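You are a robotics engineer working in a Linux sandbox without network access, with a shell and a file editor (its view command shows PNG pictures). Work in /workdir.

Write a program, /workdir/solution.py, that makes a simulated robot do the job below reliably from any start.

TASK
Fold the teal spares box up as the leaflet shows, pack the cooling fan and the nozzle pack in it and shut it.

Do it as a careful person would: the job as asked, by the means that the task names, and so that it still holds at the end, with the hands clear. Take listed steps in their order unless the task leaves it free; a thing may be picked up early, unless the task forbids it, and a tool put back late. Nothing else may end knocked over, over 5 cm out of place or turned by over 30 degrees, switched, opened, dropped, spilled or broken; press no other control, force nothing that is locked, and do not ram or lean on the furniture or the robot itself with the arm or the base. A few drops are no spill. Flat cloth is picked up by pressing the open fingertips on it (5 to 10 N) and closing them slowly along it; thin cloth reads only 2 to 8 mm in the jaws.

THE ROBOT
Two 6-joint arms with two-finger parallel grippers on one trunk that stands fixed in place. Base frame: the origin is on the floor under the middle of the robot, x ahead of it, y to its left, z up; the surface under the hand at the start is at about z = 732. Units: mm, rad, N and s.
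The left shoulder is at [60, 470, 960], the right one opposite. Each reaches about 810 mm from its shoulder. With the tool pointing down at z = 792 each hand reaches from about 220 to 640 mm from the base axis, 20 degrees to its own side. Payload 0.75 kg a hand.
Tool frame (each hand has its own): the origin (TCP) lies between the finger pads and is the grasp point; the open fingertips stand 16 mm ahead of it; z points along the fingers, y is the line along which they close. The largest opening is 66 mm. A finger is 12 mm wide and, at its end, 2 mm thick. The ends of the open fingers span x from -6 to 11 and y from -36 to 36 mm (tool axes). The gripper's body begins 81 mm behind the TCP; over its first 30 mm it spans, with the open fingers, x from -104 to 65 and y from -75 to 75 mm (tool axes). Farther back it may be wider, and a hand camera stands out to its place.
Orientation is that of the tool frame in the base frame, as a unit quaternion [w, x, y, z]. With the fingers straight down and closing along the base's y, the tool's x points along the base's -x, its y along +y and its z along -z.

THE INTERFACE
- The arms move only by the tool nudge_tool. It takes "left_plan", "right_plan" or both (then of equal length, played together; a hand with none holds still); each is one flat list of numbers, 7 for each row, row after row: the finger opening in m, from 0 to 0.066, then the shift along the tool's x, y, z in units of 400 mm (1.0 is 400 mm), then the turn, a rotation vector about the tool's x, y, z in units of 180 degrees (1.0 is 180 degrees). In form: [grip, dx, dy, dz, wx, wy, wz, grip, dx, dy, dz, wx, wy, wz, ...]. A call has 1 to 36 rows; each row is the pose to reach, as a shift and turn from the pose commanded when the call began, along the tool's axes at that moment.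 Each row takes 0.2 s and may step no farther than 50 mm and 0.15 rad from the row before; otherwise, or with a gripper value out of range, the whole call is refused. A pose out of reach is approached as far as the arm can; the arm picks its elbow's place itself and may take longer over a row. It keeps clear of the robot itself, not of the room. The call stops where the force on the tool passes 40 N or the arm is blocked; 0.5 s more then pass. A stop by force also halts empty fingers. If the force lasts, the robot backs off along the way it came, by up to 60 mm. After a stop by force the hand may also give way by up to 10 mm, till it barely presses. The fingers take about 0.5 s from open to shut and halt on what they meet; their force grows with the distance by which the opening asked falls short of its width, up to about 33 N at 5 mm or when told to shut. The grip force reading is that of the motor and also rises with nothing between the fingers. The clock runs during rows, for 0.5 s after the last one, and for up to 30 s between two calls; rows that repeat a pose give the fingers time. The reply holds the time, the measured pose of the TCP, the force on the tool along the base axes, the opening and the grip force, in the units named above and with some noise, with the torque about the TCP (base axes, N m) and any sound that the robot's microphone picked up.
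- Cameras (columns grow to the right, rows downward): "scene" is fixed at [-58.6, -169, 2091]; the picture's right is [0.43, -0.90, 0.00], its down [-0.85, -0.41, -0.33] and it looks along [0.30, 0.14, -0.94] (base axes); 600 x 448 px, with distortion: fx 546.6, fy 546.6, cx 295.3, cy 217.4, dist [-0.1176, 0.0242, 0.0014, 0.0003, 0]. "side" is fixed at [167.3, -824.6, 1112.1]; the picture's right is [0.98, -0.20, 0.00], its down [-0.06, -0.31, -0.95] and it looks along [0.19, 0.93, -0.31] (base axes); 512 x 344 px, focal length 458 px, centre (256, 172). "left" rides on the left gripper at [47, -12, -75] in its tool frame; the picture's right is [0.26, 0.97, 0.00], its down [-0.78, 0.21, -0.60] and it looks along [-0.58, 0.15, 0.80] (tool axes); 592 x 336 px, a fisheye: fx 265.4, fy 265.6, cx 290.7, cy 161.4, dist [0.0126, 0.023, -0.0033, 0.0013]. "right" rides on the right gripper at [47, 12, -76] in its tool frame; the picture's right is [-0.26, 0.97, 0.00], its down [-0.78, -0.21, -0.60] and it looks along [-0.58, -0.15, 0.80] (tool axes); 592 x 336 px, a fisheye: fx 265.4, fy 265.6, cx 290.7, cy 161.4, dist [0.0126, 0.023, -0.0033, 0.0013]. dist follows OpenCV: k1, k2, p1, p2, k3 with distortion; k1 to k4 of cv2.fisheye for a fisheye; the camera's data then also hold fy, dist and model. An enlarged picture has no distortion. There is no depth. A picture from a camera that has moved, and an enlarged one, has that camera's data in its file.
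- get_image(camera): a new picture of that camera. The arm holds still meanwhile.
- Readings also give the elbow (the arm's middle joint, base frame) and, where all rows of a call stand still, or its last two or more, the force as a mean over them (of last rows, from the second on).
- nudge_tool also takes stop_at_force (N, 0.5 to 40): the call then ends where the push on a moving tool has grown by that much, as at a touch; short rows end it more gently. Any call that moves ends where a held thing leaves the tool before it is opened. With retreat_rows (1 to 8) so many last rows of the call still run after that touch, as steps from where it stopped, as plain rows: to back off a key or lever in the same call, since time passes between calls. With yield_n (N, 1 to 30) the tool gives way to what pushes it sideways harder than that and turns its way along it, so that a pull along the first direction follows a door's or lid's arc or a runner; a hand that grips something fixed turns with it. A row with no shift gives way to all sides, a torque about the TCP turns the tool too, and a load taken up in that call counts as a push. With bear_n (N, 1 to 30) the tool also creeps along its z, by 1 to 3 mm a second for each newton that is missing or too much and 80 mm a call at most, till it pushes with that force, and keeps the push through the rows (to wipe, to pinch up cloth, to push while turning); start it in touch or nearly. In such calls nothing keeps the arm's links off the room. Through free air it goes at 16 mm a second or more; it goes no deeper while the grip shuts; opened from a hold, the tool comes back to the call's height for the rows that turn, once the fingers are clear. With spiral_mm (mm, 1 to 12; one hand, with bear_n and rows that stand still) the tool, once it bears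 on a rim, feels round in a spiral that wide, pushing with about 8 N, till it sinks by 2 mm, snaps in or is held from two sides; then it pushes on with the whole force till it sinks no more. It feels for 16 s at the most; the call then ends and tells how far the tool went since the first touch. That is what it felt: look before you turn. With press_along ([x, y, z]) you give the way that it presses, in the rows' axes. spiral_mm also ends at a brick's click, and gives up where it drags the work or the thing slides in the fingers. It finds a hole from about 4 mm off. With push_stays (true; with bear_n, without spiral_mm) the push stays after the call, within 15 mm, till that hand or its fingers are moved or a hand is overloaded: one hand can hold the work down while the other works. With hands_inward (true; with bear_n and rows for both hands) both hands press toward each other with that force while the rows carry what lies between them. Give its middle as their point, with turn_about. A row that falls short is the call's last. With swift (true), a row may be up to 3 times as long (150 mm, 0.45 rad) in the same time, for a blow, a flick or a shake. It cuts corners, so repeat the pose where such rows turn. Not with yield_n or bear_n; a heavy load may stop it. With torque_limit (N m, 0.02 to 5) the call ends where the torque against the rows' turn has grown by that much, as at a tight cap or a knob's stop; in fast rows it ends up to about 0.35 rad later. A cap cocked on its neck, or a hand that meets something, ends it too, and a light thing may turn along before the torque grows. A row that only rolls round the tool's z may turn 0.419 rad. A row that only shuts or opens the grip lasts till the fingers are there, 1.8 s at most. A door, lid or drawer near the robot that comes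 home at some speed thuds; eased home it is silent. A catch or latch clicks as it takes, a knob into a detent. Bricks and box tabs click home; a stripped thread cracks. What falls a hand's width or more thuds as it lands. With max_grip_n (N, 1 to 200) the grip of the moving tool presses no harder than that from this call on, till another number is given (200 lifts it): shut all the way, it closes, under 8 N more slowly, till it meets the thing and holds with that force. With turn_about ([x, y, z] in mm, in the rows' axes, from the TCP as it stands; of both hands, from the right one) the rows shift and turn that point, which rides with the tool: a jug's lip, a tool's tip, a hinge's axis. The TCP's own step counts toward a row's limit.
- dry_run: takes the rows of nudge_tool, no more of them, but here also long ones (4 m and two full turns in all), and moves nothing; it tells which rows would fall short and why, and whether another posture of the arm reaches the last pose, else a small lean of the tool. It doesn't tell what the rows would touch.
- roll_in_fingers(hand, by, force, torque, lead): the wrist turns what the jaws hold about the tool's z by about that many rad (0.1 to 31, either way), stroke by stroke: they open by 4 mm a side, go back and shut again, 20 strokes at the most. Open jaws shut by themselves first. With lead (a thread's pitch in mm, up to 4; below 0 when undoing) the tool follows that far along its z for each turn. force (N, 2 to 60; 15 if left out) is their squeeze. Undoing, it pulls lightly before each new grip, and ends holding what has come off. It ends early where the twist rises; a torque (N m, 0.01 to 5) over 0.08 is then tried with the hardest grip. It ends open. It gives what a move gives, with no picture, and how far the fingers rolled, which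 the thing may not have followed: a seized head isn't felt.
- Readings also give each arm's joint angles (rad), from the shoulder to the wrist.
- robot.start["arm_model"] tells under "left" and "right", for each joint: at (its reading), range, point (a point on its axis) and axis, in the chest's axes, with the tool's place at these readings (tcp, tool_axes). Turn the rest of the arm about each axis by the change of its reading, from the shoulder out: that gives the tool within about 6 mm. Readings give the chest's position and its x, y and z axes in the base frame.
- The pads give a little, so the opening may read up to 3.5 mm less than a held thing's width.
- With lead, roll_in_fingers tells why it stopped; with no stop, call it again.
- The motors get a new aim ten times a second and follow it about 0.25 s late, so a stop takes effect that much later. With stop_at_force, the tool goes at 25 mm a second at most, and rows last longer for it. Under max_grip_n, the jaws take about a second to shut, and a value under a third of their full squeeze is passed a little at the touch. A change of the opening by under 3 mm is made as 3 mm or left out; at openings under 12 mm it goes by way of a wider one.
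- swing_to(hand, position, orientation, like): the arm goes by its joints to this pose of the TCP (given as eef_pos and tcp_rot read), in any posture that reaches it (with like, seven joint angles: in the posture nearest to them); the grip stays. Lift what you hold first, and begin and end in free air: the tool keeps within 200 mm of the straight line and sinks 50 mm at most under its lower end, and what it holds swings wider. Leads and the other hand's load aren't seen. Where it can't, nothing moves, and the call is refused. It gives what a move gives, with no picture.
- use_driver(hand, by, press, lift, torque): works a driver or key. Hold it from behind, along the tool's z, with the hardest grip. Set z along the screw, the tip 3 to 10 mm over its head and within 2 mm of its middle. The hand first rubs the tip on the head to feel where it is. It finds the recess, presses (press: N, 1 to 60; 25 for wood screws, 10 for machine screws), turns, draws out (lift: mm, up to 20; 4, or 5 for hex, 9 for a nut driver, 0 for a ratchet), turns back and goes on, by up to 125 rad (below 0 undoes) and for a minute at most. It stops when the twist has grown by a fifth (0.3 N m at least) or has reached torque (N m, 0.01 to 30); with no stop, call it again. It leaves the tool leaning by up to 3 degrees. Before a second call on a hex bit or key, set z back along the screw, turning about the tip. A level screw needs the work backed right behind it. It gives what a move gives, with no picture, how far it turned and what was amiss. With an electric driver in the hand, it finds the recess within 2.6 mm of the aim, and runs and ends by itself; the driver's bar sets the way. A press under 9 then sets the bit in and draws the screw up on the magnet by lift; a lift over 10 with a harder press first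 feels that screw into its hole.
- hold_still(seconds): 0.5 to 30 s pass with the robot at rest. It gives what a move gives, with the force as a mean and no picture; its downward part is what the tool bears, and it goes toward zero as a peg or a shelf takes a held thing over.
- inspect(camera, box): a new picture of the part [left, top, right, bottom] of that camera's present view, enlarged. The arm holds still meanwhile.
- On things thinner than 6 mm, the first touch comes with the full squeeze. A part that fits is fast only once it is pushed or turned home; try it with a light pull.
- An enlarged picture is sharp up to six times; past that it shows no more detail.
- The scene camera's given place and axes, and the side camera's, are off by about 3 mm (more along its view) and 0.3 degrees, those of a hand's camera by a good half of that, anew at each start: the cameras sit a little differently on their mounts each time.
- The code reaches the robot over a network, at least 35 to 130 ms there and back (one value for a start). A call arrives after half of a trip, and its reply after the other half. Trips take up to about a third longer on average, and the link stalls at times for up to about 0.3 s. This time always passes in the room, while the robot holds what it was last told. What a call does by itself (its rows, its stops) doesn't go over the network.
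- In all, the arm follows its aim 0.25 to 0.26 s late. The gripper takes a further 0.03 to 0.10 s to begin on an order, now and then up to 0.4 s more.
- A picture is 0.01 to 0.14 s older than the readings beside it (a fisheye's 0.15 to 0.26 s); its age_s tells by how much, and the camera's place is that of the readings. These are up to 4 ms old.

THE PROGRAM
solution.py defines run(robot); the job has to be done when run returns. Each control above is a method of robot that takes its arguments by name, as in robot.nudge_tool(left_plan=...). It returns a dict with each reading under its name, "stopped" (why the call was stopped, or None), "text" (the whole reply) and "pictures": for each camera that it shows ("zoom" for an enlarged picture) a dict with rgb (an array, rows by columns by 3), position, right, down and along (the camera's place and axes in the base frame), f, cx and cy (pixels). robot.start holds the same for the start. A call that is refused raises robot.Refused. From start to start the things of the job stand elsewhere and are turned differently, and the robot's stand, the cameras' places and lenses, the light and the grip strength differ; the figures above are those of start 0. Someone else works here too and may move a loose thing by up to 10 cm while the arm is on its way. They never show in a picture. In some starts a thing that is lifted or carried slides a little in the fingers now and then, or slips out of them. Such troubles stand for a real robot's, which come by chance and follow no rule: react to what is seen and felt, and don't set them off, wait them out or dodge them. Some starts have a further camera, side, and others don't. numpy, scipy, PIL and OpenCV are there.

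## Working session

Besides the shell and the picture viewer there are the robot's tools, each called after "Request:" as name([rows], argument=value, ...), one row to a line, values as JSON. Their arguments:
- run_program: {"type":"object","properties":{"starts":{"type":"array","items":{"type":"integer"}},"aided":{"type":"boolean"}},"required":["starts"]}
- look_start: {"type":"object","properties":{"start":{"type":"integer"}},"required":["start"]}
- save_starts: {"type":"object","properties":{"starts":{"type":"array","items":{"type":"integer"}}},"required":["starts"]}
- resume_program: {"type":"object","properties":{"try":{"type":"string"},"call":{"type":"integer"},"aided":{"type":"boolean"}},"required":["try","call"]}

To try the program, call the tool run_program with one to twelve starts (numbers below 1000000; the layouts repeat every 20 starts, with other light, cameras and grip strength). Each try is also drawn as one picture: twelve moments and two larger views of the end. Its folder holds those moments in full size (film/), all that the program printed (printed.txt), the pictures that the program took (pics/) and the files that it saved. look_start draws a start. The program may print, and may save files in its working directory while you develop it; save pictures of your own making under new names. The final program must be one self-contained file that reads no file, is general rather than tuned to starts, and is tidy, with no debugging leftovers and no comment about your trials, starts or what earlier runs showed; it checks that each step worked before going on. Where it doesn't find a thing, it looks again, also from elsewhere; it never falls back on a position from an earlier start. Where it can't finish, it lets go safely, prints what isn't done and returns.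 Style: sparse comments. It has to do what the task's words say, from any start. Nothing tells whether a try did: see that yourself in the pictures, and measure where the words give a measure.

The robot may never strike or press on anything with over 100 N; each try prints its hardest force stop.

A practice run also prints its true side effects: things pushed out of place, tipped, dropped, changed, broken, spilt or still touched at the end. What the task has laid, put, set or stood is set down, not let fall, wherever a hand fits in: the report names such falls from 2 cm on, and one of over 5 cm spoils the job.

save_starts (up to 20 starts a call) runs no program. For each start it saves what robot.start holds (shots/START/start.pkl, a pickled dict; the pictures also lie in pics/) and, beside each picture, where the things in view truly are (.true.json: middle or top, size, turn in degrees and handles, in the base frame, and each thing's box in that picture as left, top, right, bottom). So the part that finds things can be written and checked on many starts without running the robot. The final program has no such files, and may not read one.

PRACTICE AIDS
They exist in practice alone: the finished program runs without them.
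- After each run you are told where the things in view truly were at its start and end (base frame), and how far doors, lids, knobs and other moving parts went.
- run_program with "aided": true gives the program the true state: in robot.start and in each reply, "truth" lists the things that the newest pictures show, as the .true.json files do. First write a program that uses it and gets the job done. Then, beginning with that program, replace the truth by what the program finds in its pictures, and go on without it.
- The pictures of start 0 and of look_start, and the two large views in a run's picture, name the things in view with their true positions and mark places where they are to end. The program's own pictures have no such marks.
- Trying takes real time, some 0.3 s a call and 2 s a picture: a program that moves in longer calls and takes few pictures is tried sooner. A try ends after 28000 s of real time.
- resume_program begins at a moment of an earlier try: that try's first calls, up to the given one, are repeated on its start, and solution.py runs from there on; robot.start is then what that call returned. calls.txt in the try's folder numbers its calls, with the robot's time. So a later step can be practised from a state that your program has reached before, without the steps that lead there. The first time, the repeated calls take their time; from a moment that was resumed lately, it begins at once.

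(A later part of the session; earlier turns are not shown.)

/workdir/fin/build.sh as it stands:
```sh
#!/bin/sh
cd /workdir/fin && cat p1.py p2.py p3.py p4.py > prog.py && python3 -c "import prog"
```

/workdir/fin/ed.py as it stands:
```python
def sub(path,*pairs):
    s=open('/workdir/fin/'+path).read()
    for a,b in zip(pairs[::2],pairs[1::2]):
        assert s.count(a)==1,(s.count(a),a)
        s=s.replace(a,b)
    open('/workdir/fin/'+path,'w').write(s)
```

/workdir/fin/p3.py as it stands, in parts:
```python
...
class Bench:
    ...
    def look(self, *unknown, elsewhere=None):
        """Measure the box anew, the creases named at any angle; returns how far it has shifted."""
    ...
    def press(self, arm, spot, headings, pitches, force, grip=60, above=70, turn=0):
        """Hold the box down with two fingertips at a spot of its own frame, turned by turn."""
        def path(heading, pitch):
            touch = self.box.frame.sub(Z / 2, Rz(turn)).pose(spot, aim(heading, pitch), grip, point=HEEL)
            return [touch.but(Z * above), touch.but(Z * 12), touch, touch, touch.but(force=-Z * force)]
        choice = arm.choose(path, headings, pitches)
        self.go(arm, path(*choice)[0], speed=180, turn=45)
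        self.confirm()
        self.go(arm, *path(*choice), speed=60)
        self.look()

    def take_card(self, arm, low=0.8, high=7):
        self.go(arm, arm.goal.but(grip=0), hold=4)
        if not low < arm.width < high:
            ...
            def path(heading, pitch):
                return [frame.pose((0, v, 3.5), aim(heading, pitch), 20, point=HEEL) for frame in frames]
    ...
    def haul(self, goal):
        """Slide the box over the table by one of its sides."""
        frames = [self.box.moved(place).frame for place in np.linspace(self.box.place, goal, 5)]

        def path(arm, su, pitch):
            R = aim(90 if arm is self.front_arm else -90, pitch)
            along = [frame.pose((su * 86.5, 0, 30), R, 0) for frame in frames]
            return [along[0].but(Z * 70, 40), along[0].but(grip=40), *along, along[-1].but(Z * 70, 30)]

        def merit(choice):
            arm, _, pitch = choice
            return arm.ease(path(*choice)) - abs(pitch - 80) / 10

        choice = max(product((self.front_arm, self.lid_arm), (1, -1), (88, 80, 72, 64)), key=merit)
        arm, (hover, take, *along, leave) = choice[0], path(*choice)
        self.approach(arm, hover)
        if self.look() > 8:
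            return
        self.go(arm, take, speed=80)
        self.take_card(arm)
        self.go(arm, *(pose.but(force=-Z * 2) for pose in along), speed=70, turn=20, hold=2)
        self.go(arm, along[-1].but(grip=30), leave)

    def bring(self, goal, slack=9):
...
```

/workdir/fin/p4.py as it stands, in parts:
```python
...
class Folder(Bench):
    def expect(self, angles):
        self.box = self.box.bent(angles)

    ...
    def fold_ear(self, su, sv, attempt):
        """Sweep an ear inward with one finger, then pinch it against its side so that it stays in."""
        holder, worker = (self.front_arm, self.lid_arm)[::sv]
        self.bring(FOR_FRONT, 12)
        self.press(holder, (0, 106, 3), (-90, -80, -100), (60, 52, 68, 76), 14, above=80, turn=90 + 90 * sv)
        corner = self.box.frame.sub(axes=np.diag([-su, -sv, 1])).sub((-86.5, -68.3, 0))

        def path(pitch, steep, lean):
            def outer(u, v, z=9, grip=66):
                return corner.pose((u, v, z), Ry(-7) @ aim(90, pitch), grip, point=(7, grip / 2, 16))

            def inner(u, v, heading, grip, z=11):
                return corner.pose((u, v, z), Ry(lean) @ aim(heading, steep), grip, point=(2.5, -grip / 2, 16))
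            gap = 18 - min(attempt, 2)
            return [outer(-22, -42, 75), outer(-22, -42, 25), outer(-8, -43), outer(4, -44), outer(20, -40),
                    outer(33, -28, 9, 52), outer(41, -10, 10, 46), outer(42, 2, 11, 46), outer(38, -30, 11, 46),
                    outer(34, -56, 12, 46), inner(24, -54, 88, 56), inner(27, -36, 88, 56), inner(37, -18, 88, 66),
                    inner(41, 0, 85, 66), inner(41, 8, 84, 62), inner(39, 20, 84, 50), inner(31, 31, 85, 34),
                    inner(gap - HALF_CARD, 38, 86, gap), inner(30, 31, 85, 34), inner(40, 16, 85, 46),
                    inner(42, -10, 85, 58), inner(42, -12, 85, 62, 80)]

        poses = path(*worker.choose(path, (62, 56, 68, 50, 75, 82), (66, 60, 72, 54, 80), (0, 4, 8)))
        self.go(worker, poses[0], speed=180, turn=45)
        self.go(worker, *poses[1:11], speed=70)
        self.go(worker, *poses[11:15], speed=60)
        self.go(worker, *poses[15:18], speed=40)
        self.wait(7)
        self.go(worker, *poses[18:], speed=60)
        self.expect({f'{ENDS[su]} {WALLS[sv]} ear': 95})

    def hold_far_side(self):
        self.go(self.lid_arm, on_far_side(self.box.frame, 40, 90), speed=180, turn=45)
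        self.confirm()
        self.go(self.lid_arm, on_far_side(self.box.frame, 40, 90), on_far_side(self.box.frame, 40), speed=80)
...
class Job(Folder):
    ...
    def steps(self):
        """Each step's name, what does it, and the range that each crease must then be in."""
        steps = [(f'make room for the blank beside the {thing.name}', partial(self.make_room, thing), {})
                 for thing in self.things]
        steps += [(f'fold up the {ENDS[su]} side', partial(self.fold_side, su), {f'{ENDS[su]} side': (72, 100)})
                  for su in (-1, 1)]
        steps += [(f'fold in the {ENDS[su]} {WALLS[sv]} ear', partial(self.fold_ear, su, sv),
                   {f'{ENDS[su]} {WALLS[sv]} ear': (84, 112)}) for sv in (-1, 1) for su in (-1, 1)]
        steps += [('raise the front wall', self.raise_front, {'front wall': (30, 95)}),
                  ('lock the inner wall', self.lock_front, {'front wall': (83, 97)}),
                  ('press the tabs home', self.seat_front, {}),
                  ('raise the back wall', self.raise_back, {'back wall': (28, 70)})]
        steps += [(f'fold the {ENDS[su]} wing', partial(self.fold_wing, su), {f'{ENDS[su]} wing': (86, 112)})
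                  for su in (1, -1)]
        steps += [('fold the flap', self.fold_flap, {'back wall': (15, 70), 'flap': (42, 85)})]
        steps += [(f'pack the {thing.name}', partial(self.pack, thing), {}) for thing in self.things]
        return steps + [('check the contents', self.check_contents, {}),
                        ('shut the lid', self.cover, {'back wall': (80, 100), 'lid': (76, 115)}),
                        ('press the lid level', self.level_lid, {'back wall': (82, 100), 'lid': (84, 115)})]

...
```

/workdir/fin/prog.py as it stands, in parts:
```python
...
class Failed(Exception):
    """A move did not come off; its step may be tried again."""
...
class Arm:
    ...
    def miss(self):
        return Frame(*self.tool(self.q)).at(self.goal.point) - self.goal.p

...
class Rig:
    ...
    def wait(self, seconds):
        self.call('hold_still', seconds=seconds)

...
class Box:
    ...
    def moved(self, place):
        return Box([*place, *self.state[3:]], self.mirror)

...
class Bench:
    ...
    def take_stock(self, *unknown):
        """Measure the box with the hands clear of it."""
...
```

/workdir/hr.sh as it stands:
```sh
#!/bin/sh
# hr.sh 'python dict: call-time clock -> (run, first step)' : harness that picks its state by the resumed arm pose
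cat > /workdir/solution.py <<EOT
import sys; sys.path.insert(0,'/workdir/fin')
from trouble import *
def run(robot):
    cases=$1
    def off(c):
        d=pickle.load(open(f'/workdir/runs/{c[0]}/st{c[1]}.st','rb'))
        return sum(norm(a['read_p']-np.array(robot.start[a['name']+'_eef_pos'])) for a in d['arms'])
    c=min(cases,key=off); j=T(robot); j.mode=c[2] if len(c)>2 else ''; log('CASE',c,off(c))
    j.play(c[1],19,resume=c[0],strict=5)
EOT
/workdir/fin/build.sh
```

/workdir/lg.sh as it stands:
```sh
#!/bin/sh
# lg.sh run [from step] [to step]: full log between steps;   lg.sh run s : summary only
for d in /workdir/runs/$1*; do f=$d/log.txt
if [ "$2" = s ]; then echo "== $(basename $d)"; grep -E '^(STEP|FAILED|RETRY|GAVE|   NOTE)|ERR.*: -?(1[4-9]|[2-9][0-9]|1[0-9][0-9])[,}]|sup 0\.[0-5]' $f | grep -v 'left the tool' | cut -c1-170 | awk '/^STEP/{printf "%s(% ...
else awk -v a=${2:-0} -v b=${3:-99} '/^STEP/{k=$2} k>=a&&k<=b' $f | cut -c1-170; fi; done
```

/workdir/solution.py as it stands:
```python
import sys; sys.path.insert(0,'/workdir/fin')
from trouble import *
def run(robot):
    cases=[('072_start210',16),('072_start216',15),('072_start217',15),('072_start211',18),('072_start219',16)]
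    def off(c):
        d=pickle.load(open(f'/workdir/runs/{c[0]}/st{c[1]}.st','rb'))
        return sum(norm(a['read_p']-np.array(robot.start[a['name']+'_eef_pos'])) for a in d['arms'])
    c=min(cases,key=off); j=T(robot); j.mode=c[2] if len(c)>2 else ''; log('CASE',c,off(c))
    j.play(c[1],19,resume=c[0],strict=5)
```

```bash
cd /workdir/fin; python - <<'EOF'
from ed import sub
sub('p4.py',
"""        self.wait(7)
        self.expect({'back wall': 88, 'lid': 92})
""",
"""        self.wait(7)
        height = self.front_arm.miss[2]
        self.expect({'back wall': 88, 'lid': 92})
        self.take_stock('back wall', 'lid')
        if height > 4 or self.box['lid'] < 78:
            raise Failed('the lid does not lie down')
""",
"""('press the lid level', self.level_lid, {'back wall': (82, 100), 'lid': (84, 115)})]""",
"""('press the lid level', self.level_lid, {})]""")
EOF
cd ..; for r in 072_start217 072_start212 072_start213; do ./lg.sh $r s; done; ./hr.sh "[('072_start217',18,''),('072_start212',18,'abort'),('072_start213',18,'notuck')]"
```

```text
== 072_start217
0(36) 1(39) 2(56) 3(99) 4(130) 5(155) 6(170) 7(185) 8(200) 9(222) 
   NOTE 245 lock_front:1183/press_tabs_home:1139 ['heard: click, click']
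10(253) 11(270) 12(286) 13(307) 14(328) 15(343) 
FAILED the cooling fan is not seen in the middle of the box
RETRY 15 1
FAILED the cooling fan is not in the grip
RETRY 15 2
LOOK 398 is_packed:1475/take_stock:832 [420.3 144.  197.3] sup 0.32 moved 171.2 cpu 0.5 {} ERR [ 3.  22.4 -0.3] {'wt': 3, 'iw': -3, 'bw': -5, 'lid': 12, 'flap': -5, 'fbe'
FAILED the cooling fan is not seen in the middle of the box
LOOK 402 carry_out:1512/take_stock:832 [420.7 143.  197.4] sup 0.30 moved 1.2 cpu 0.7 {} ERR [ 3.4 21.3 -0.2] {'wt': 3, 'iw': -3, 'bw': -12, 'lid': 22, 'flap': -5, 'nbe':
RETRY 15 3
LOOK 406 bring:978/haul:962 [420.9 139.1 198.4] sup 0.41 moved 6.3 cpu 0.6 {} ERR [ 4.   6.3 -5.5] {'wt': 3, 'iw': -3, 'bw': -13, 'lid': 6, 'nbe': -14, 'fw': 11}
LOOK 415 pack:1464/bring:980 [417.   -6.6 180. ] sup 0.52 moved 198.9 cpu 0.7 {} ERR [ 2.5  5.8 -3.3] {'wt': 4, 'iw': -3, 'bw': -6, 'flap': 3, 'nbe': -15, 'fbe': -4, 'fw'
FAILED the cooling fan is not seen in the middle of the box
RETRY 15 4
FAILED the cooling fan is not in the grip
   NOTE 439 take_stock:831/clear:769 ['heard: thud']
GAVE UP could not pack the cooling fan

== 072_start212
0(36) 1(39) 2(56) 3(87) 4(118) 5(143) 6(158) 7(173) 8(188) 9(210) 
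   NOTE 232 lock_front:1183/press_tabs_home:1139 ['heard: click, click']
10(240) 11(257) 12(273) 13(294) 14(315) 15(330) 16(346) 17(362) 18(367) 19(388) 20(end) 
== 072_start213
0(36) 1(39) 2(56) 3(89) 4(110) 5(135) 6(150) 7(165) 8(180) 9(202) 
   NOTE 224 lock_front:1183/press_tabs_home:1139 ['heard: click, click']
10(232) 11(249) 12(265) 13(287) 14(308) 15(323) 16(339) 17(355) 18(360) 19(382) 20(end) 
```

```bash
cd /workdir; ls runs/075_start217/*.st; tail -3 runs/075_start217/calls.txt | cut -c1-150; ./hr.sh "[('075_start217',18,''),('072_start212',18,'abort'),('072_start213',18,'notuck')]"
```

```text
runs/075_start217/st15.st
runs/075_start217/st16.st
runs/075_start217/st17.st
runs/075_start217/st18.st
runs/075_start217/st19.st
runs/075_start217/st20.st
407 849.5 s nudge_tool
408 851.5 s swing_to
409 851.6 s inspect
```

Request:
resume_program(try="075_start217", call=380, aided=true)

```text
start 217: the program ran to its end; ended at 863 s after 31 calls; force stops 0; side effects: none; picture: runs/077_start217/film.png
truly, at the start (base frame, mm): teal spares box middle [466.0, 129.0, 733.0], turned 167.0 degrees; cooling fan middle [653.0, 336.0, 742.0], turned -109.0 degrees; teal spares box inside top [466.0, 127.0, 735.0], turned 167.0 degrees; nozzle pack middle [478.0, -232.0, 741.0], turned -21.0 degrees; teal spares box right lid wing middle [323.0, -38.0, 733.0], turned to 0.0 degrees (shut 90.0, open 0.0); teal spares box lid flap middle [403.0, -144.0, 733.0], turned to 0.0 degrees (shut 90.0, open 0.0); teal spares box lid middle [423.0, -58.0, 733.0], turned to -0.0 degrees (shut 90.0, open 0.0); teal spares box right back ear middle [334.0, 59.0, 733.0], turned to 0.0 degrees (shut 90.0, open 0.0); teal spares box back wall middle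 [444.0, 33.0, 733.0], turned to -0.0 degrees (shut 90.0, open 0.0); teal spares box right front ear middle [378.0, 249.0, 733.0], turned to -0.0 degrees (shut 90.0, open 0.0); teal spares box left lid wing middle [522.0, -84.0, 733.0], turned to 0.0 degrees (shut 90.0, open 0.0); teal spares box right side middle [356.0, 154.0, 733.0], turned to -0.0 degrees (shut 90.0, open 0.0); teal spares box front wall middle [488.0, 225.0, 733.0], turned to -0.0 degrees (shut 90.0, open 0.0); teal spares box wall top middle [495.0, 254.0, 733.0], turned to -0.0 degrees (shut 90.0, open 0.0); teal spares box inner wall middle [501.0, 282.0, 733.0], turned to -0.0 degrees (shut 90.0, open 0.0); teal spares box left back ear middle [554.0, 8.0, 733.0], turned to 0.0 degrees (shut 90.0, open 0.0)
truly, at the end (base frame, mm): teal spares box middle [407.0, 9.0, 733.0], turned -175.0 degrees; cooling fan middle [427.0, 19.0, 745.0], turned -90.0 degrees; nozzle pack middle [370.0, -9.0, 744.0], turned 0.0 degrees; teal spares box right front ear middle [344.0, 73.0, 760.0], turned to 89.6 degrees (shut 90.0, open 0.0); teal spares box right back ear middle [356.0, -63.0, 760.0], turned to 91.4 degrees (shut 90.0, open 0.0); teal spares box right side middle [321.0, 2.0, 760.0], turned to 89.4 degrees (shut 90.0, open 0.0); teal spares box right lid wing middle [326.0, -2.0, 766.0], turned to 91.1 degrees (shut 90.0, open 0.0); teal spares box wall top middle [402.0, 77.0, 787.0], turned to 86.9 degrees (shut 90.0, open 0.0); teal spares box front wall middle [401.0, 81.0, 760.0], turned to 89.5 degrees (shut 90.0, open 0.0); teal spares box inner wall middle [402.0, 74.0, 761.0], turned to 92.3 degrees (shut 90.0, open 0.0); teal spares box lid flap middle [402.0, 69.0, 763.0], turned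 to 87.2 degrees (shut 90.0, open 0.0); teal spares box back wall middle [413.0, -63.0, 760.0], turned to 87.8 degrees (shut 90.0, open 0.0); teal spares box lid middle [408.0, 2.0, 786.0], turned to 92.6 degrees (shut 90.0, open 0.0)
truly, parts that move: teal spares box right lid wing turns from 90 (shut) to 0 (open) degrees: 0 at the start, 0 to 91.2 on the way, 91.1 at the end; teal spares box lid flap turns from 90 (shut) to 0 (open) degrees: 0 at the start, 0 to 122.3 on the way, 87.2 at the end; teal spares box lid turns from 90 (shut) to 0 (open) degrees: -0 at the start, -0 to 92.6 on the way, 92.6 at the end; teal spares box right back ear turns from 90 (shut) to 0 (open) degrees: 0 at the start, 0 to 94.9 on the way, 91.4 at the end; teal spares box back wall turns from 90 (shut) to 0 (open) degrees: -0 at the start, -0 to 90.6 on the way, 87.8 at the end; teal spares box right front ear turns from 90 (shut) to 0 (open) degrees: -0 at the start, -0 to 90 on the way, 89.6 at the end; teal spares box left lid wing turns from 90 (shut) to 0 (open) degrees: 0 at the start, 0 to 94.1 on the way, 94 at the end; teal spares box right side turns from 90 (shut) to 0 (open) degrees: -0 at the start, -0 to 89.5 on the way, 89.4 at the end
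done up to 19 real 148
```

Request:
resume_program(try="072_start212", call=367, aided=true)

```text
start 212: the program ran to its end; ended at 901 s after 58 calls; force stops 0; side effects: none; picture: runs/078_start212/film.png
truly, at the start (base frame, mm): teal spares box middle [383.0, 12.0, 733.0], turned 166.0 degrees; cooling fan middle [305.0, 316.0, 742.0], turned -106.0 degrees; teal spares box inside top [382.0, 11.0, 735.0], turned 166.0 degrees; nozzle pack middle [529.0, -315.0, 741.0], turned -128.0 degrees; teal spares box inner wall middle [421.0, 165.0, 733.0], turned to -0.0 degrees (shut 90.0, open 0.0); teal spares box wall top middle [414.0, 137.0, 733.0], turned to -0.0 degrees (shut 90.0, open 0.0); teal spares box front wall middle [407.0, 108.0, 733.0], turned to -0.0 degrees (shut 90.0, open 0.0); teal spares box right front ear middle [297.0, 135.0, 733.0], turned to -0.0 degrees (shut 90.0, open 0.0); teal spares box back wall middle [358.0, -83.0, 733.0], turned to -0.0 degrees (shut 90.0, open 0.0); teal spares box lid middle [336.0, -173.0, 733.0], turned to -0.0 degrees (shut 90.0, open 0.0); teal spares box right back ear middle [249.0, -54.0, 733.0], turned to 0.0 degrees (shut 90.0, open 0.0); teal spares box right lid wing middle [236.0, -151.0, 733.0], turned to 0.0 degrees (shut 90.0, open 0.0); teal spares box left front ear middle [516.0, 79.0, 733.0], turned to -0.0 degrees (shut 90.0, open 0.0); teal spares box left back ear middle [468.0, -110.0, 733.0], turned to 0.0 degrees (shut 90.0, open 0.0); teal spares box left lid wing middle [434.0, -201.0, 733.0], turned to 0.0 degrees (shut 90.0, open 0.0); teal spares box lid flap middle [314.0, -259.0, 733.0], turned to 0.0 degrees (shut 90.0, open 0.0)
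truly, at the end (base frame, mm): teal spares box middle [407.0, -4.0, 733.0], turned -176.0 degrees; cooling fan middle [432.0, 3.0, 745.0], turned -88.0 degrees; teal spares box inside top [407.0, -6.0, 735.0], turned -176.0 degrees; nozzle pack middle [367.0, -24.0, 744.0], turned -178.0 degrees; teal spares box right front ear middle [345.0, 60.0, 760.0], turned to 89.6 degrees (shut 90.0, open 0.0); teal spares box right back ear middle [354.0, -74.0, 760.0], turned to 93.2 degrees (shut 90.0, open 0.0); teal spares box right lid wing middle [326.0, -13.0, 766.0], turned to 91.5 degrees (shut 90.0, open 0.0); teal spares box right side middle [320.0, -10.0, 760.0], turned to 89.3 degrees (shut 90.0, open 0.0); teal spares box wall top middle [402.0, 64.0, 787.0], turned to 86.8 degrees (shut 90.0, open 0.0); teal spares box front wall middle [402.0, 68.0, 760.0], turned to 89.5 degrees (shut 90.0, open 0.0); teal spares box inner wall middle [402.0, 60.0, 761.0], turned to 92.4 degrees (shut 90.0, open 0.0); teal spares box lid flap middle [403.0, 56.0, 764.0], turned to 87.7 degrees (shut 90.0, open 0.0); teal spares box back wall middle [412.0, -76.0, 760.0], turned to 88.1 degrees (shut 90.0, open 0.0); teal spares box lid middle [407.0, -11.0, 786.0], turned to 92.1 degrees (shut 90.0, open 0.0); stepper driver middle [390.0, -455.0, 752.0], turned -90.0 degrees
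truly, parts that move: teal spares box inner wall turns from 90 (shut) to 0 (open) degrees: -0 at the start, -0 to 109.8 on the way, 92.4 at the end; teal spares box wall top turns from 90 (shut) to 0 (open) degrees: -0 at the start, -0 to 93.3 on the way, 86.8 at the end; teal spares box front wall turns from 90 (shut) to 0 (open) degrees: -0 at the start, -0.1 to 91.3 on the way, 89.5 at the end; teal spares box right front ear turns from 90 (shut) to 0 (open) degrees: -0 at the start, -9.3 to 161.3 on the way, 89.6 at the end; teal spares box back wall turns from 90 (shut) to 0 (open) degrees: -0 at the start, -1.2 to 90.7 on the way, 88.1 at the end; teal spares box lid turns from 90 (shut) to 0 (open) degrees: -0 at the start, -1.3 to 92.1 on the way, 92.1 at the end; teal spares box right back ear turns from 90 (shut) to 0 (open) degrees: 0 at the start, -9.3 to 162.5 on the way, 93.2 at the end; teal spares box right lid wing turns from 90 (shut) to 0 (open) degrees: 0 at the start, 0 to 159.8 on the way, 91.5 at the end
Could not shut the lid: test abort, the back wall is at 48 degrees, the lid is at 23 degrees.
done up to 19 real 182
```

Request:
resume_program(try="072_start213", call=360, aided=true)

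```text
start 213: the program ran to its end; ended at 1165 s after 214 calls; force stops 0; side effects: none; picture: runs/079_start213/film.png
truly, at the start (base frame, mm): teal spares box middle [449.0, 37.0, 733.0], turned 164.0 degrees; cooling fan middle [482.0, 395.0, 742.0], turned 17.0 degrees; teal spares box inside top [449.0, 36.0, 735.0], turned 164.0 degrees; nozzle pack middle [574.0, -229.0, 741.0], turned -13.0 degrees; teal spares box right lid wing middle [297.0, -121.0, 733.0], turned to 0.0 degrees (shut 90.0, open 0.0); teal spares box lid middle [396.0, -147.0, 733.0], turned to -0.0 degrees (shut 90.0, open 0.0); teal spares box right back ear middle [313.0, -25.0, 733.0], turned to 0.0 degrees (shut 90.0, open 0.0); teal spares box back wall middle [422.0, -57.0, 733.0], turned to -0.0 degrees (shut 90.0, open 0.0); teal spares box lid flap middle [371.0, -231.0, 733.0], turned to 0.0 degrees (shut 90.0, open 0.0); teal spares box left lid wing middle [493.0, -178.0, 733.0], turned to 0.0 degrees (shut 90.0, open 0.0); teal spares box right side middle [340.0, 69.0, 733.0], turned to -0.0 degrees (shut 90.0, open 0.0); teal spares box left back ear middle [530.0, -88.0, 733.0], turned to 0.0 degrees (shut 90.0, open 0.0); teal spares box right front ear middle [368.0, 162.0, 733.0], turned to -0.0 degrees (shut 90.0, open 0.0); teal spares box inner wall middle [493.0, 189.0, 733.0], turned to -0.0 degrees (shut 90.0, open 0.0); teal spares box wall top middle [485.0, 160.0, 733.0], turned to -0.0 degrees (shut 90.0, open 0.0); teal spares box front wall middle [476.0, 132.0, 733.0], turned to -0.0 degrees (shut 90.0, open 0.0)
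truly, at the end (base frame, mm): teal spares box middle [404.0, 96.0, 733.0], turned -176.0 degrees; cooling fan middle [428.0, 105.0, 745.0], turned 2.0 degrees; teal spares box inside top [405.0, 95.0, 735.0], turned -176.0 degrees; nozzle pack middle [362.0, 73.0, 744.0], turned 1.0 degrees; teal spares box right front ear middle [343.0, 161.0, 760.0], turned to 89.6 degrees (shut 90.0, open 0.0); teal spares box right side middle [318.0, 91.0, 760.0], turned to 89.2 degrees (shut 90.0, open 0.0); teal spares box right lid wing middle [327.0, 19.0, 840.0], turned to 89.4 degrees (shut 90.0, open 0.0); teal spares box wall top middle [400.0, 165.0, 787.0], turned to 86.2 degrees (shut 90.0, open 0.0); teal spares box lid flap middle [408.0, 37.0, 914.0], turned to 55.9 degrees (shut 90.0, open 0.0); teal spares box front wall middle [400.0, 168.0, 760.0], turned to 89.5 degrees (shut 90.0, open 0.0); teal spares box inner wall middle [400.0, 161.0, 761.0], turned to 93.0 degrees (shut 90.0, open 0.0); teal spares box right back ear middle [351.0, 27.0, 760.0], turned to 95.2 degrees (shut 90.0, open 0.0); teal spares box lid middle [410.0, 4.0, 840.0], turned to 49.3 degrees (shut 90.0, open 0.0); teal spares box left front ear middle [457.0, 168.0, 760.0], turned to 89.6 degrees (shut 90.0, open 0.0); teal spares box back wall middle [410.0, 8.0, 754.0], turned to 51.4 degrees (shut 90.0, open 0.0)
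truly, parts that move: teal spares box right lid wing turns from 90 (shut) to 0 (open) degrees: 0 at the start, -0.2 to 152.3 on the way, 89.4 at the end; teal spares box lid turns from 90 (shut) to 0 (open) degrees: -0 at the start, -2.5 to 82.8 on the way, 49.3 at the end; teal spares box right back ear turns from 90 (shut) to 0 (open) degrees: 0 at the start, -12 to 161.6 on the way, 95.2 at the end; teal spares box back wall turns from 90 (shut) to 0 (open) degrees: -0 at the start, -1.3 to 90.7 on the way, 51.4 at the end; teal spares box lid flap turns from 90 (shut) to 0 (open) degrees: 0 at the start, -9.4 to 96.5 on the way, 55.9 at the end; teal spares box left lid wing turns from 90 (shut) to 0 (open) degrees: 0 at the start, 0 to 158.4 on the way, 93.5 at the end; teal spares box right side turns from 90 (shut) to 0 (open) degrees: -0 at the start, -0 to 140.5 on the way, 89.2 at the end; teal spares box left back ear turns from 90 (shut) to 0 (open) degrees: 0 at the start, -7.7 to 162.2 on the way, 94.9 at the end
Could not shut the lid: the back wall is at 56 degrees, the lid is at 44 degrees.
Could not shut the lid: the back wall is at 50 degrees, the lid is at 53 degrees.
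Could not shut the lid: the back wall is at 29 degrees.
Could not shut the lid: the back wall is at 30 degrees.
Could not shut the lid: the back wall is at 53 degrees, the lid is at 47 degrees.
GAVE UP at 18 could not shut the lid
```

```bash
cd /workdir; ./lg.sh 079 18 19 | head -90; ./lg.sh 078 18 19 | head -50
```

```text
STEP 18 shut the lid call 360 real 0
   361 press:927 [412.5   1.2 184.6]   F* e[1,-1,-1] f[3,-3,1] w50
LOOK 362 press:928/confirm:918 [408.3   3.6 184.5] sup 0.92 moved 0.4 cpu 0.1 {} ERR [-4.2  2.3 -0. ] {'wt': 3, 'lid': -3, 'flap': 3}
   363 press:929 [412.5   1.5 184.5]   F* e[0,-2,0] f[-1,4,20] w50
LOOK 364 shut:1311/press:930 [408.4   3.5 184.5] sup 0.93 moved 0.1 cpu 0.1 {} ERR [-4.2  2.   0. ] {'wt': 3, 'lid': -3}
   365 shut:1334 [412.5   2.  184.5] 1  F e[0,-3,0] f[-1,4,22] w50 B* e[1,0,-1] f[4,-1,3] w56
   366 shut:1336 [412.5   3.1 184.6] 1 bw=62 lid=2 F e[0,-3,1] f[-1,0,22] w50 B* e[0,1,0] f[-1,0,-3] w56
   367 shut:1338 [412.4   3.  184.7] 2 bw=88 lid=4 F e[0,-3,0] f[-1,2,21] w50 B* e[1,1,-1] f[3,3,2] w56
   368 shut:1339 [412.7   3.8 184.7] 2 bw=91 lid=52 F e[0,-4,0] f[0,1,23] w50 B* e[-1,3,-1] f[5,6,3] w59
   369 shut:1344 [412.9   5.1 184.9]  lid=50 F* e[0,-1,-2] f[0,0,-2] w50 B e[-1,2,0] f[3,3,3] w59
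LOOK 370 cover:1505/shut:1346 [408.7   6.8 184.8] sup 0.78 moved 3.7 cpu 0.2 {} ERR [-4.2  1.6 -0.2] {'wt': 3}
   371 shut:1347 [412.9   5.6 184.9]   F* e[1,-1,-2] f[3,-4,1] w50 B e[-1,2,0] f[3,3,3] w59
   372 clear:778 [412.9   5.9 184.9]   F* e[1,0,-1] f[-2,1,-3] w50 B e[-2,1,0] f[2,3,2] w59
   374 shut:1349 [409.5  16.7 184.5]  lid=71 B* e[3,-5,1] f[3,4,3] w56
   375 shut:1352 [409.5  16.7 184.6]  lid=76 B* e[4,-2,-2] f[3,2,3] w56
   376 shut:1357 [409.8  16.5 184.7]  lid=83 B* e[3,-1,1] f[6,3,3] w56
   378 clear:778 [410.6  24.5 185.2]  bw=53 lid=50 flap=51 nbe=91 B* e[1,1,-2] f[0,0,-2] w56
LOOK 382 carry_out:1542/take_stock:841 [406.2  26.3 185. ] sup 0.83 moved 2.1 cpu 2.8 {'bw': 56, 'lid': 44} ERR [-4.5  1.7 -0.2] {'wt': 3, 'bw': 4, 'lid': -5}
RETRY 18 1
   383 approach:785 [410.6  24.6 185.2]   F* e[-1,-1,0] f[-1,1,2] w40
LOOK 384 bring:987/haul:971 [405.5  26.2 185. ] sup 0.78 moved 0.8 cpu 0.1 {} ERR [-5.2  1.6 -0.2] {'wt': 3, 'bw': 3, 'lid': -4}
   385 haul:973 [410.6  24.6 185.2]  bw=32 lid=73 flap=62 F* e[0,1,2] f[-1,1,2] w40
   386 take_card:933 [410.6  24.4 185.2]  bw=31 lid=75 F* e[0,0,1] f[0,0,7] w2
   387 haul:975 [415.5  -5.1 184.5]   F* e[-2,-1,1] f[2,-7,5] w2
   388 haul:976 [415.5  -5.  184.6]  bw=45 lid=48 flap=56 F* e[0,0,-2] f[-1,3,-3] w30
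   389 clear:778 [415.6  -5.  184.6]   F* e[0,0,-1] f[0,0,-3] w30
LOOK 393 shut:1310/bring:989 [413.6 -38.2 184.2] sup 0.69 moved 66.0 cpu 0.5 {} ERR [ -2.  -33.2  -0.3] {'wt': 3, 'bw': 13, 'flap': -12, 'nbe': -3, 'fbe': -6}
   394 approach:785 [415.6  -5.  184.6]   F* e[-2,0,1] f[0,0,1] w40
LOOK 395 bring:987/haul:971 [412.9 -38.1 184.2] sup 0.66 moved 0.7 cpu 0.1 {} ERR [ -2.7 -33.1  -0.4] {'wt': 3, 'bw': 13, 'flap': -12, 'nbe': -3, 'fbe': -6}
   396 haul:973 [415.5  -5.  184.5]  bw=32 lid=63 flap=68 F* e[-1,1,4] f[-1,1,3] w40
   397 take_card:933 [415.1  -5.5 184.7]  bw=30 lid=66 F* e[0,1,2] f[3,-7,2] w2
   398 haul:975 [409.4  29.  182.7]   F* e[-1,1,2] f[-3,6,0] w2
   399 haul:976 [409.5  29.2 182.8]  bw=41 lid=48 flap=56 F* e[-1,-1,-3] f[1,1,-4] w30
   400 clear:778 [409.5  29.2 182.8]   F* e[0,0,-2] f[1,1,-3] w30
LOOK 404 shut:1310/bring:989 [406.9 -12.3 182.6] sup 0.67 moved 29.5 cpu 0.5 {} ERR [ -2.6 -41.4  -0.2] {'wt': 3, 'bw': 16, 'flap': -15, 'nbe': -3, 'fbe': -7}
   405 press:927 [409.5  29.1 182.7]   F* e[1,-1,-2] f[4,-2,2] w50
LOOK 406 press:928/confirm:918 [407.  -12.4 182.6] sup 0.77 moved 0.2 cpu 0.2 {} ERR [ -2.5 -41.5  -0.1] {'wt': 3, 'bw': 15, 'flap': -16, 'nbe': -3, 'fbe': -7}
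   407 press:929 [409.5  29.2 182.8]   F* e[7,-12,-21] f[-1,1,4] w50
LOOK 408 shut:1311/press:930 [407.  -12.4 182.6] sup 0.72 moved 0.1 cpu 0.1 {} ERR [ -2.5 -41.6  -0.1] {'wt': 3, 'bw': 14, 'flap': -16, 'nbe': -3, 'fbe': -7}
   409 shut:1334 [409.4  29.2 182.7]   F e[7,-12,-21] f[-2,2,6] w50 B* e[1,0,-1] f[4,-1,2] w56
   410 shut:1341 [409.4  29.2 182.8]   F e[7,-13,-21] f[-2,2,7] w50 B* e[0,1,0] f[4,2,1] w0
   411 shut:1343 [409.3  30.6 182.9]  bw=67 lid=50 F e[8,-13,-22] f[0,0,5] w50 B* e[0,2,-2] f[0,1,-2] w58
   412 shut:1344 [409.3  30.6 182.8]   F* e[-1,-2,-1] f[1,0,-3] w50 B e[-1,1,-1] f[0,2,-3] w58
LOOK 415 cover:1505/shut:1346 [405.6  17.2 182.7] sup 0.53 moved 29.8 cpu 0.5 {} ERR [ -3.7 -13.5  -0.1] {'wt': 3, 'bw': 19, 'lid': -6, 'flap': -15, 'nbe': -3, 'fbe': -7,
   416 shut:1347 [409.3  30.7 182.8]   F* e[1,-2,-1] f[3,-3,1] w50 B e[0,1,-1] f[0,0,-3] w58
   417 shut:1349 [407.2  77.6 181.8]  lid=56 nbe=94 F* e[4,6,3] f[1,0,2] w50 B* e[4,-5,1] f[4,5,3] w55
   418 shut:1352 [407.3  78.2 181.9]   F e[4,5,2] f[0,0,2] w50 B* e[2,1,-3] f[4,4,3] w55
   419 shut:1355 [407.2  78.3 181.8]   F* e[0,-1,-2] f[-3,3,-3] w50 B e[2,1,-3] f[3,4,3] w55
   420 shut:1357 [407.3  84.2 182.8]  lid=54 F e[0,0,-2] f[-4,3,-3] w50 B* e[0,3,-3] f[5,5,2] w55
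   422 clear:778 [407.3  85.5 182.8]   F* e[-1,-1,-1] f[-1,1,-3] w50 B e[0,2,-3] f[2,4,1] w55
   424 clear:778 [407.3  86.3 182.8]  bw=51 lid=49 B* e[0,0,-2] f[0,0,-2] w55
LOOK 430 carry_out:1542/take_stock:841 [402.8  87.7 182.6] sup 0.89 moved 31.5 cpu 7.9 {'bw': 50, 'lid': 53} ERR [-4.4  1.5 -0.1] {'wt': 3, 'lid': 4, 'flap': -11, 'fbe': 
RETRY 18 2
   431 approach:785 [407.3  86.3 182.8]   F* e[0,-1,-1] f[-1,1,2] w40
LOOK 432 bring:987/haul:971 [402.3  87.9 182.6] sup 0.85 moved 0.7 cpu 0.1 {} ERR [-5.   1.6 -0.3] {'wt': 3, 'lid': 5, 'flap': -14, 'fbe': -5}
   433 haul:973 [407.2  86.2 182.8]  bw=29 lid=76 flap=62 F* e[0,0,1] f[1,0,3] w40
   434 take_card:933 [407.6  85.8 182.8]   F* e[0,0,0] f[0,-1,10] w2
   435 haul:975 [415.4  -5.5 184.4]   F* e[-1,-1,2] f[2,-8,4] w2
   436 haul:976 [415.3  -5.4 184.4]  bw=45 lid=48 flap=56 F* e[1,-1,-2] f[0,0,-3] w30
   437 clear:778 [415.3  -5.4 184.4]   F* e[-1,-1,-1] f[0,0,-2] w30
LOOK 441 shut:1310/bring:989 [413.4 -38.2 184.2] sup 0.69 moved 129.2 cpu 0.5 {} ERR [ -1.9 -32.9  -0.2] {'wt': 3, 'bw': 7, 'lid': 6, 'flap': -13, 'nbe': -5, 'fbe': -6}
   442 approach:785 [415.3  -5.4 184.4]   F* e[0,0,0] f[-1,1,0] w39
LOOK 443 bring:987/haul:971 [412.7 -38.3 184.1] sup 0.65 moved 0.8 cpu 0.1 {} ERR [ -2.6 -32.9  -0.3] {'wt': 3, 'bw': 8, 'lid': 5, 'flap': -13, 'nbe': -5, 'fbe': -6, 'fw'
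   444 haul:973 [415.4  -5.4 184.4]  bw=32 lid=63 flap=68 F* e[-1,1,5] f[0,1,4] w39
   445 take_card:933 [415.4  -5.4 184.5]  bw=30 lid=66 F* e[-1,1,2] f[2,-4,6] w2
   446 haul:975 [408.3  30.  183.4]   F* e[0,1,3] f[-3,6,0] w2
   447 haul:976 [408.3  30.3 183.3]  bw=41 lid=48 flap=56 F* e[-1,-1,-3] f[1,0,-3] w30
   448 clear:778 [408.3  30.3 183.3]   F* e[0,-1,-2] f[0,1,-3] w30
LOOK 452 shut:1310/bring:989 [406.5 -15.  183.1] sup 0.66 moved 26.0 cpu 0.6 {} ERR [ -1.9 -45.4  -0.2] {'wt': 3, 'iw': -3, 'bw': 12, 'lid': 6, 'flap': -18, 'nbe': -5, 'f
   453 press:927 [408.3  30.3 183.3]   F* e[0,-2,-2] f[4,-2,1] w50
LOOK 454 press:928/confirm:918 [406.4 -15.6 183.1] sup 0.80 moved 0.6 cpu 0.1 {} ERR [ -1.9 -45.9  -0.2] {'wt': 3, 'iw': -3, 'bw': 13, 'lid': 4, 'flap': -18, 'nbe': -6, '
   455 press:929 [408.3  30.3 183.3]   F* e[8,-13,-22] f[0,1,1] w50
LOOK 456 shut:1311/press:930 [406.5 -16.3 183.1] sup 0.76 moved 0.7 cpu 0.2 {} ERR [ -1.9 -46.6  -0.2] {'wt': 3, 'iw': -3, 'bw': 14, 'lid': 3, 'flap': -18, 'nbe': -6, 'fb
   457 shut:1334 [408.3  30.3 183.3]   F e[8,-14,-23] f[-2,-1,4] w50 B* e[2,0,-2] f[4,-1,2] w55
   458 shut:1341 [408.2  30.4 183.3]   F e[8,-14,-23] f[-1,0,5] w50 B* e[1,1,-1] f[3,2,3] w0
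   459 shut:1343 [408.1  37.  183.3]  bw=60 F e[9,-14,-24] f[0,-1,2] w50 B* e[0,2,-2] f[0,0,-3] w58
   460 shut:1344 [408.1  37.2 183.5]   F* e[-1,-1,-1] f[0,1,-3] w50 B e[0,1,-1] f[-1,0,-3] w58
LOOK 463 cover:1505/shut:1346 [404.6  20.3 183.2] sup 0.55 moved 36.8 cpu 0.5 {} ERR [ -3.5 -16.9  -0.3] {'wt': 3, 'iw': -3, 'bw': 24, 'lid': -3, 'flap': -17, 'nbe': -6, 
   464 shut:1347 [408.1  37.2 183.5]   F* e[0,-1,-2] f[3,-3,2] w50 B e[-1,1,0] f[-1,0,-4] w58
   465 shut:1349 [406.4  82.3 182.9]  bw=67 lid=57 nbe=96 F* e[4,6,2] f[0,0,2] w50 B* e[4,-5,1] f[4,5,4] w55
   466 shut:1352 [406.4  82.4 182.9]   F e[3,6,2] f[0,0,2] w50 B* e[3,-1,-2] f[4,5,4] w55
   467 shut:1355 [406.3  82.6 182.8]   F* e[0,-1,-1] f[-4,3,-3] w50 B e[3,-1,-3] f[4,4,3] w55
   468 shut:1357 [407.   87.7 183.6]  bw=65 lid=54 F e[0,-1,0] f[-3,2,-4] w50 B* e[-1,3,-1] f[5,6,1] w55
   470 clear:778 [406.9  88.8 183.6]   F* e[0,-1,0] f[0,1,-3] w50 B e[-1,2,-2] f[2,3,0] w55
   472 clear:778 [406.6  89.6 183.5]  bw=51 lid=49 B* e[1,0,-2] f[0,0,-3] w55
LOOK 478 carry_out:1542/take_stock:841 [402.4  91.4 183.3] sup 0.74 moved 31.9 cpu 8.2 {'bw': 29, 'lid': 77} ERR [-4.3  1.8 -0.3] {'wt': 3, 'iw': -3, 'bw': -22, 'lid': 27
RETRY 18 3
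   479 approach:785 [406.5  89.5 183.5]   F* e[0,-1,-1] f[0,2,2] w40
LOOK 480 bring:987/haul:971 [401.8  91.7 183.2] sup 0.85 moved 0.9 cpu 0.1 {} ERR [-4.8  2.2 -0.3] {'wt': 3, 'iw': -3, 'lid': 5, 'flap': -16, 'fbe': -5}
   481 haul:973 [406.6  89.7 183.6]  bw=30 lid=75 flap=62 F* e[0,0,1] f[0,0,4] w40
STEP 18 shut the lid call 367 real 0
   368 press:927 [404.4  -0.6 182.9]   F* e[1,-3,-2] f[4,-2,1] w49
LOOK 369 press:928/confirm:918 [405.5   2.2 183.1] sup 0.86 moved 0.0 cpu 0.2 {} ERR [1.2 2.8 0.2] {'wt': 3, 'bw': 3, 'lid': -4}
   370 press:929 [404.3   0.2 182.9] 1  F* e[0,-3,-1] f[0,1,20] w49
LOOK 371 shut:1311/press:930 [405.7   3.4 183.2] sup 0.89 moved 1.6 cpu 0.2 {} ERR [1.4 3.2 0.4] {'wt': 3, 'lid': -4}
   372 shut:1334 [404.2   0.1 182.7] 1  F e[0,-3,0] f[0,1,20] w49 B* e[0,1,-2] f[3,-1,2] w56
   373 shut:1336 [404.2   0.9 182.7] 1 bw=63 lid=2 F e[0,-3,0] f[1,0,22] w49 B* e[1,2,-2] f[0,0,-3] w56
   374 shut:1338 [404.2   0.7 182.6] 1 bw=89 lid=4 F e[0,-3,0] f[0,1,20] w49 B* e[0,1,-2] f[4,4,4] w56
   375 shut:1339 [404.3   1.5 182.8] 2 bw=91 lid=52 F e[0,-4,-1] f[1,-2,22] w49 B* e[-2,3,0] f[4,6,3] w59
   376 shut:1344 [404.    2.7 183.1]  lid=50 F* e[-1,0,-2] f[-1,0,-2] w49 B e[-2,1,1] f[3,4,2] w59
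   377 clear:778 [404.    3.2 183. ]   F* e[0,0,0] f[0,0,-3] w49 B e[-2,1,0] f[3,3,3] w59
   379 clear:778 [401.   29.6 183.5]  bw=60 lid=29 B* e[0,3,-2] f[-1,-1,-2] w59
FAILED test abort
LOOK 383 carry_out:1542/take_stock:841 [384.3  25.4 172.5] sup 0.88 moved 27.9 cpu 2.8 {'bw': 48, 'lid': 23} ERR [1.1 2.8 0.2] {'wt': 3}
RETRY 18 1
   384 approach:785 [383.2  22.7 172.4]  bw=47 lid=25 F* e[0,2,0] f[1,0,2] w40
LOOK 385 bring:987/haul:971 [384.   25.5 172.5] sup 0.90 moved 0.3 cpu 0.1 {} ERR [0.8 2.8 0.1] {'wt': 3, 'bw': 4, 'lid': -6}
   386 haul:973 [383.2  22.7 172.4]   F* e[2,-1,-1] f[-1,0,2] w40
   387 take_card:933 [383.9  22.1 172.7]   F* e[1,-1,-2] f[3,-3,1] w2
   388 haul:975 [408.6  -8.6 183.7]   F* e[1,-2,-1] f[3,-5,1] w2
   389 haul:976 [408.5  -8.4 183.8]   F* e[0,-2,-2] f[0,0,-4] w30
   390 clear:778 [408.5  -8.4 183.8]   F* e[-1,-1,-2] f[-1,0,-3] w30
LOOK 394 shut:1310/bring:989 [409.8  -5.7 183.9] sup 0.88 moved 73.4 cpu 0.7 {} ERR [1.2 2.7 0.1] {'wt': 3, 'bw': 5, 'lid': -6}
   395 press:927 [408.5  -8.4 183.7]   F* e[-1,-1,-1] f[3,-2,2] w51
LOOK 396 press:928/confirm:918 [409.7  -5.7 183.9] sup 0.87 moved 0.0 cpu 0.2 {} ERR [1.3 2.7 0.3] {'wt': 3, 'bw': 5, 'lid': -6}
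   397 press:929 [408.6  -8.3 183.7]   F* e[3,-3,-1] f[-1,2,20] w51
LOOK 398 shut:1311/press:930 [409.8  -5.3 183.9] sup 0.88 moved 0.5 cpu 0.2 {} ERR [1.2 2.9 0.2] {'wt': 3, 'bw': 5, 'lid': -6}
   399 shut:1334 [408.6  -7.8 183.7] 1  F e[2,-4,-1] f[-2,3,20] w51 B* e[1,-2,0] f[4,-1,2] w56
   400 shut:1336 [408.6  -7.  183.8] 1  F e[2,-4,0] f[-1,2,21] w51 B* e[1,-2,-2] f[0,0,-3] w56
   401 shut:1338 [408.5  -7.  183.9] 1 bw=72 lid=35 F e[2,-4,0] f[-2,3,19] w51 B* e[-1,3,-1] f[4,2,3] w56
   402 shut:1339 [408.5  -6.6 183.8] 2 bw=91 lid=52 F e[2,-5,-1] f[-1,2,19] w51 B* e[0,1,1] f[4,5,2] w59
   403 shut:1344 [408.6  -6.6 183.7]   F* e[-1,-3,-1] f[0,0,-3] w51 B e[0,1,1] f[3,3,3] w59
LOOK 404 cover:1505/shut:1346 [410.3  -3.8 183.9] sup 0.85 moved 1.5 cpu 0.2 {} ERR [1.7 2.7 0.2] {'wt': 3, 'fw': 3}
   405 shut:1347 [408.8  -6.2 183.8]   F* e[-1,-1,-3] f[2,-3,1] w51 B e[-1,0,1] f[3,3,2] w59
   406 shut:1349 [408.5  -5.2 183.8]  lid=73 flap=115 F* e[2,2,0] f[0,-5,1] w51 B* e[0,0,0] f[4,9,6] w56
   407 shut:1352 [408.8  -5.2 184. ]  lid=77 flap=117 F e[2,2,-1] f[-1,-4,1] w51 B* e[-1,1,1] f[5,8,7] w56
   408 shut:1355 [406.8  -4.8 184. ]  lid=81 flap=96 F* e[1,-1,-1] f[-3,4,-3] w51 B e[1,0,-3] f[3,5,4] w56
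   409 shut:1357 [406.9  -4.7 183.9]  bw=89 lid=88 flap=91 F e[1,-1,-1] f[-3,2,-3] w51 B* e[2,0,-1] f[6,4,4] w56
   411 clear:778 [407.   -4.3 184. ]   F* e[-1,-1,-3] f[0,0,-3] w51 B e[1,-1,-1] f[3,3,3] w56
   413 clear:778 [407.1  -4.3 184. ]  lid=90 flap=89 nbe=94 B* e[0,2,0] f[-1,0,-3] w56
LOOK 416 carry_out:1542/take_stock:841 [408.7  -1.8 184.2] sup 0.72 moved 3.1 cpu 2.3 {'bw': 89, 'lid': 89} ERR [1.6 2.7 0.3] {'wt': 3, 'nbe': -5, 'fbe': -5, 'fw': 3}
STEP 19 press the lid level call 416 real 155
   417 press:927 [407.1  -4.3 184. ]   F* e[-1,1,2] f[3,-5,0] w24
LOOK 418 press:928/confirm:918 [408.8  -1.8 184.1] sup 0.73 moved 0.2 cpu 0.1 {} ERR [1.7 2.6 0.1] {'wt': 3, 'nbe': -5, 'fbe': -5, 'fw': 3}
   419 press:929 [406.9  -4.2 184. ]  lid=92 F* e[2,-2,0] f[-3,5,18] w24
LOOK 420 level_lid:1367/press:930 [408.7  -1.4 184.1] sup 0.72 moved 0.4 cpu 0.1 {} ERR [1.8 2.8 0.2] {'wt': 3, 'lid': -3, 'nbe': -5, 'fbe': -5, 'fw': 3}
   422 clear:778 [406.8  -4.  183.9]   F* e[1,2,1] f[0,0,-2] w24
LOOK 424 level_lid:1371/take_stock:841 [408.4  -1.4 184.2] sup 0.76 moved 0.4 cpu 2.0 {'bw': 89, 'lid': 91} ERR [1.6 2.7 0.3] {'wt': 3, 'nbe': -5, 'fbe': -5, 'fw': 3}
LOOK 425 carry_out:1542/take_stock:841 [408.4  -1.4 184.2] sup 0.76 moved 0.1 cpu 0.1 {} ERR [1.6 2.6 0.3] {'wt': 3, 'nbe': -5, 'fbe': -5, 'fw': 3}
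```

View /workdir/runs/079_start213/film.png

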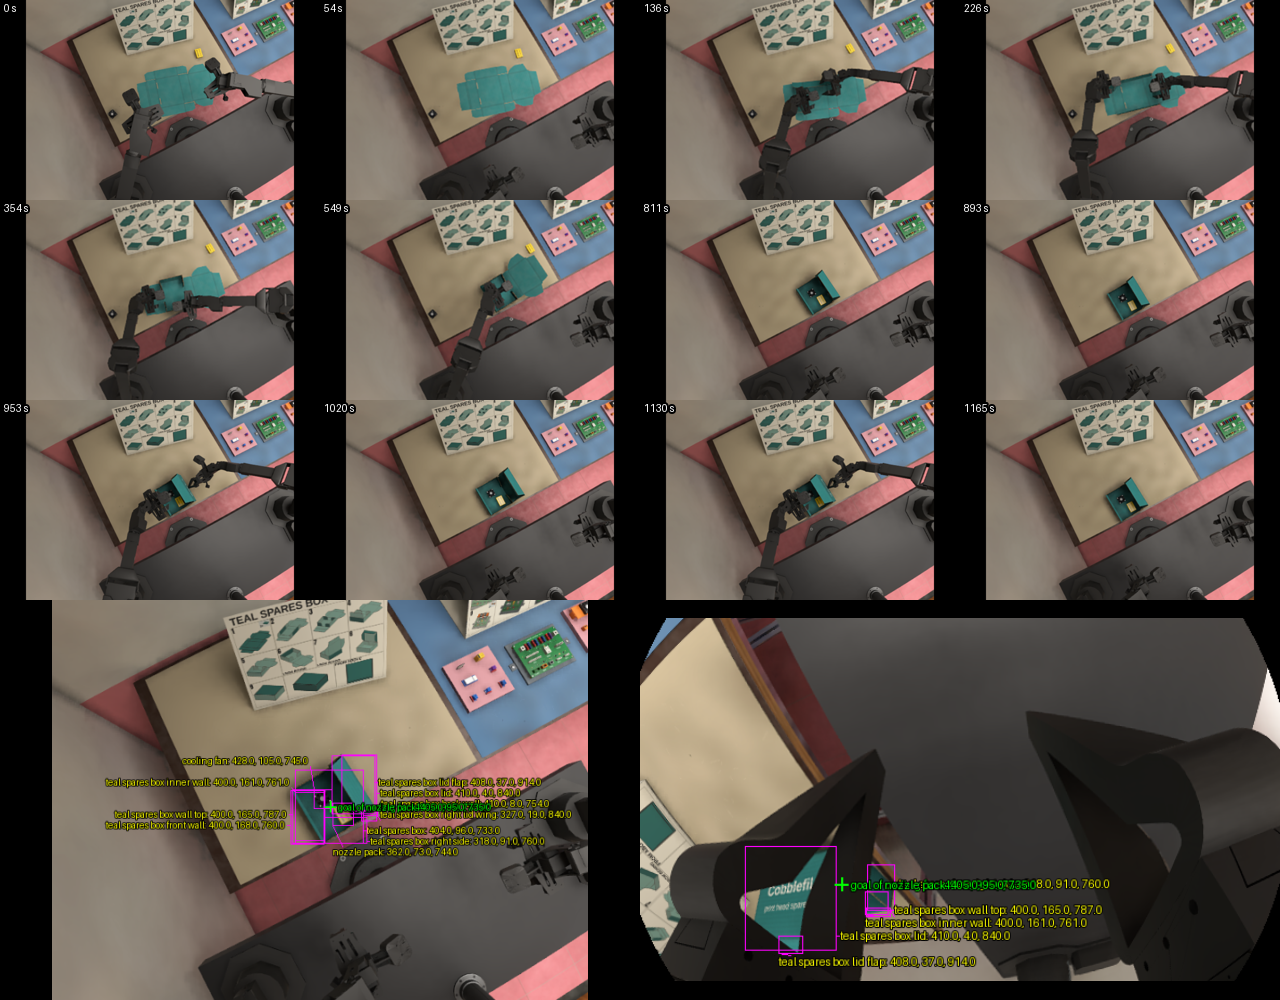

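```bash
cd /workdir/fin; python - <<'EOF'
from ed import sub
sub('p3.py',
"""        self.go(arm, along[-1].but(grip=30), leave)
""",
"""        self.box = self.box.moved(goal)
        self.go(arm, along[-1].but(grip=30), leave)
""",
"""        self.go(arm, *path(*choice), speed=60)
        self.look()
""",
"""        self.go(arm, *path(*choice), speed=60)
        if arm.miss[2] < -11:
            raise Failed('the box is not under the fingers')
        self.look()
""")
EOF
cd ..; grep -h 'press:9' runs/06[4-9]*/log.txt runs/07[2-8]*/log.txt | grep -v LOOK | grep -oE '[FB]\* e\[[-0-9,]*\] f\[[-0-9,]*\]' | awk -F'[][,]' '{print $4}' | sort -n | uniq -c;  ./hr.sh "[('075_start217',18,''),('072_start212',18,'abort'),('072_start213',18,'notuck'),('072_start214',18,'notuck')]"; ./lg.sh 072_start214 s
```

```text
      1 -6
      2 -5
      8 -4
     36 -3
     81 -2
    131 -1
    171 0
     66 1
     15 2
      6 3
== 072_start214
0(36) 1(39) 2(42) 3(95) 4(116) 5(141) 6(156) 7(171) 8(186) 9(208) 
   NOTE 232 lock_front:1183/press_tabs_home:1139 ['heard: click, click']
10(240) 11(257) 12(273) 13(294) 14(315) 15(330) 
FAILED the cooling fan is not in the grip
RETRY 15 1
FAILED the left hand cannot reach [729. 366. 764.]
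RETRY 15 2
16(376) 17(392) 18(397) 19(418) 20(end) 
```

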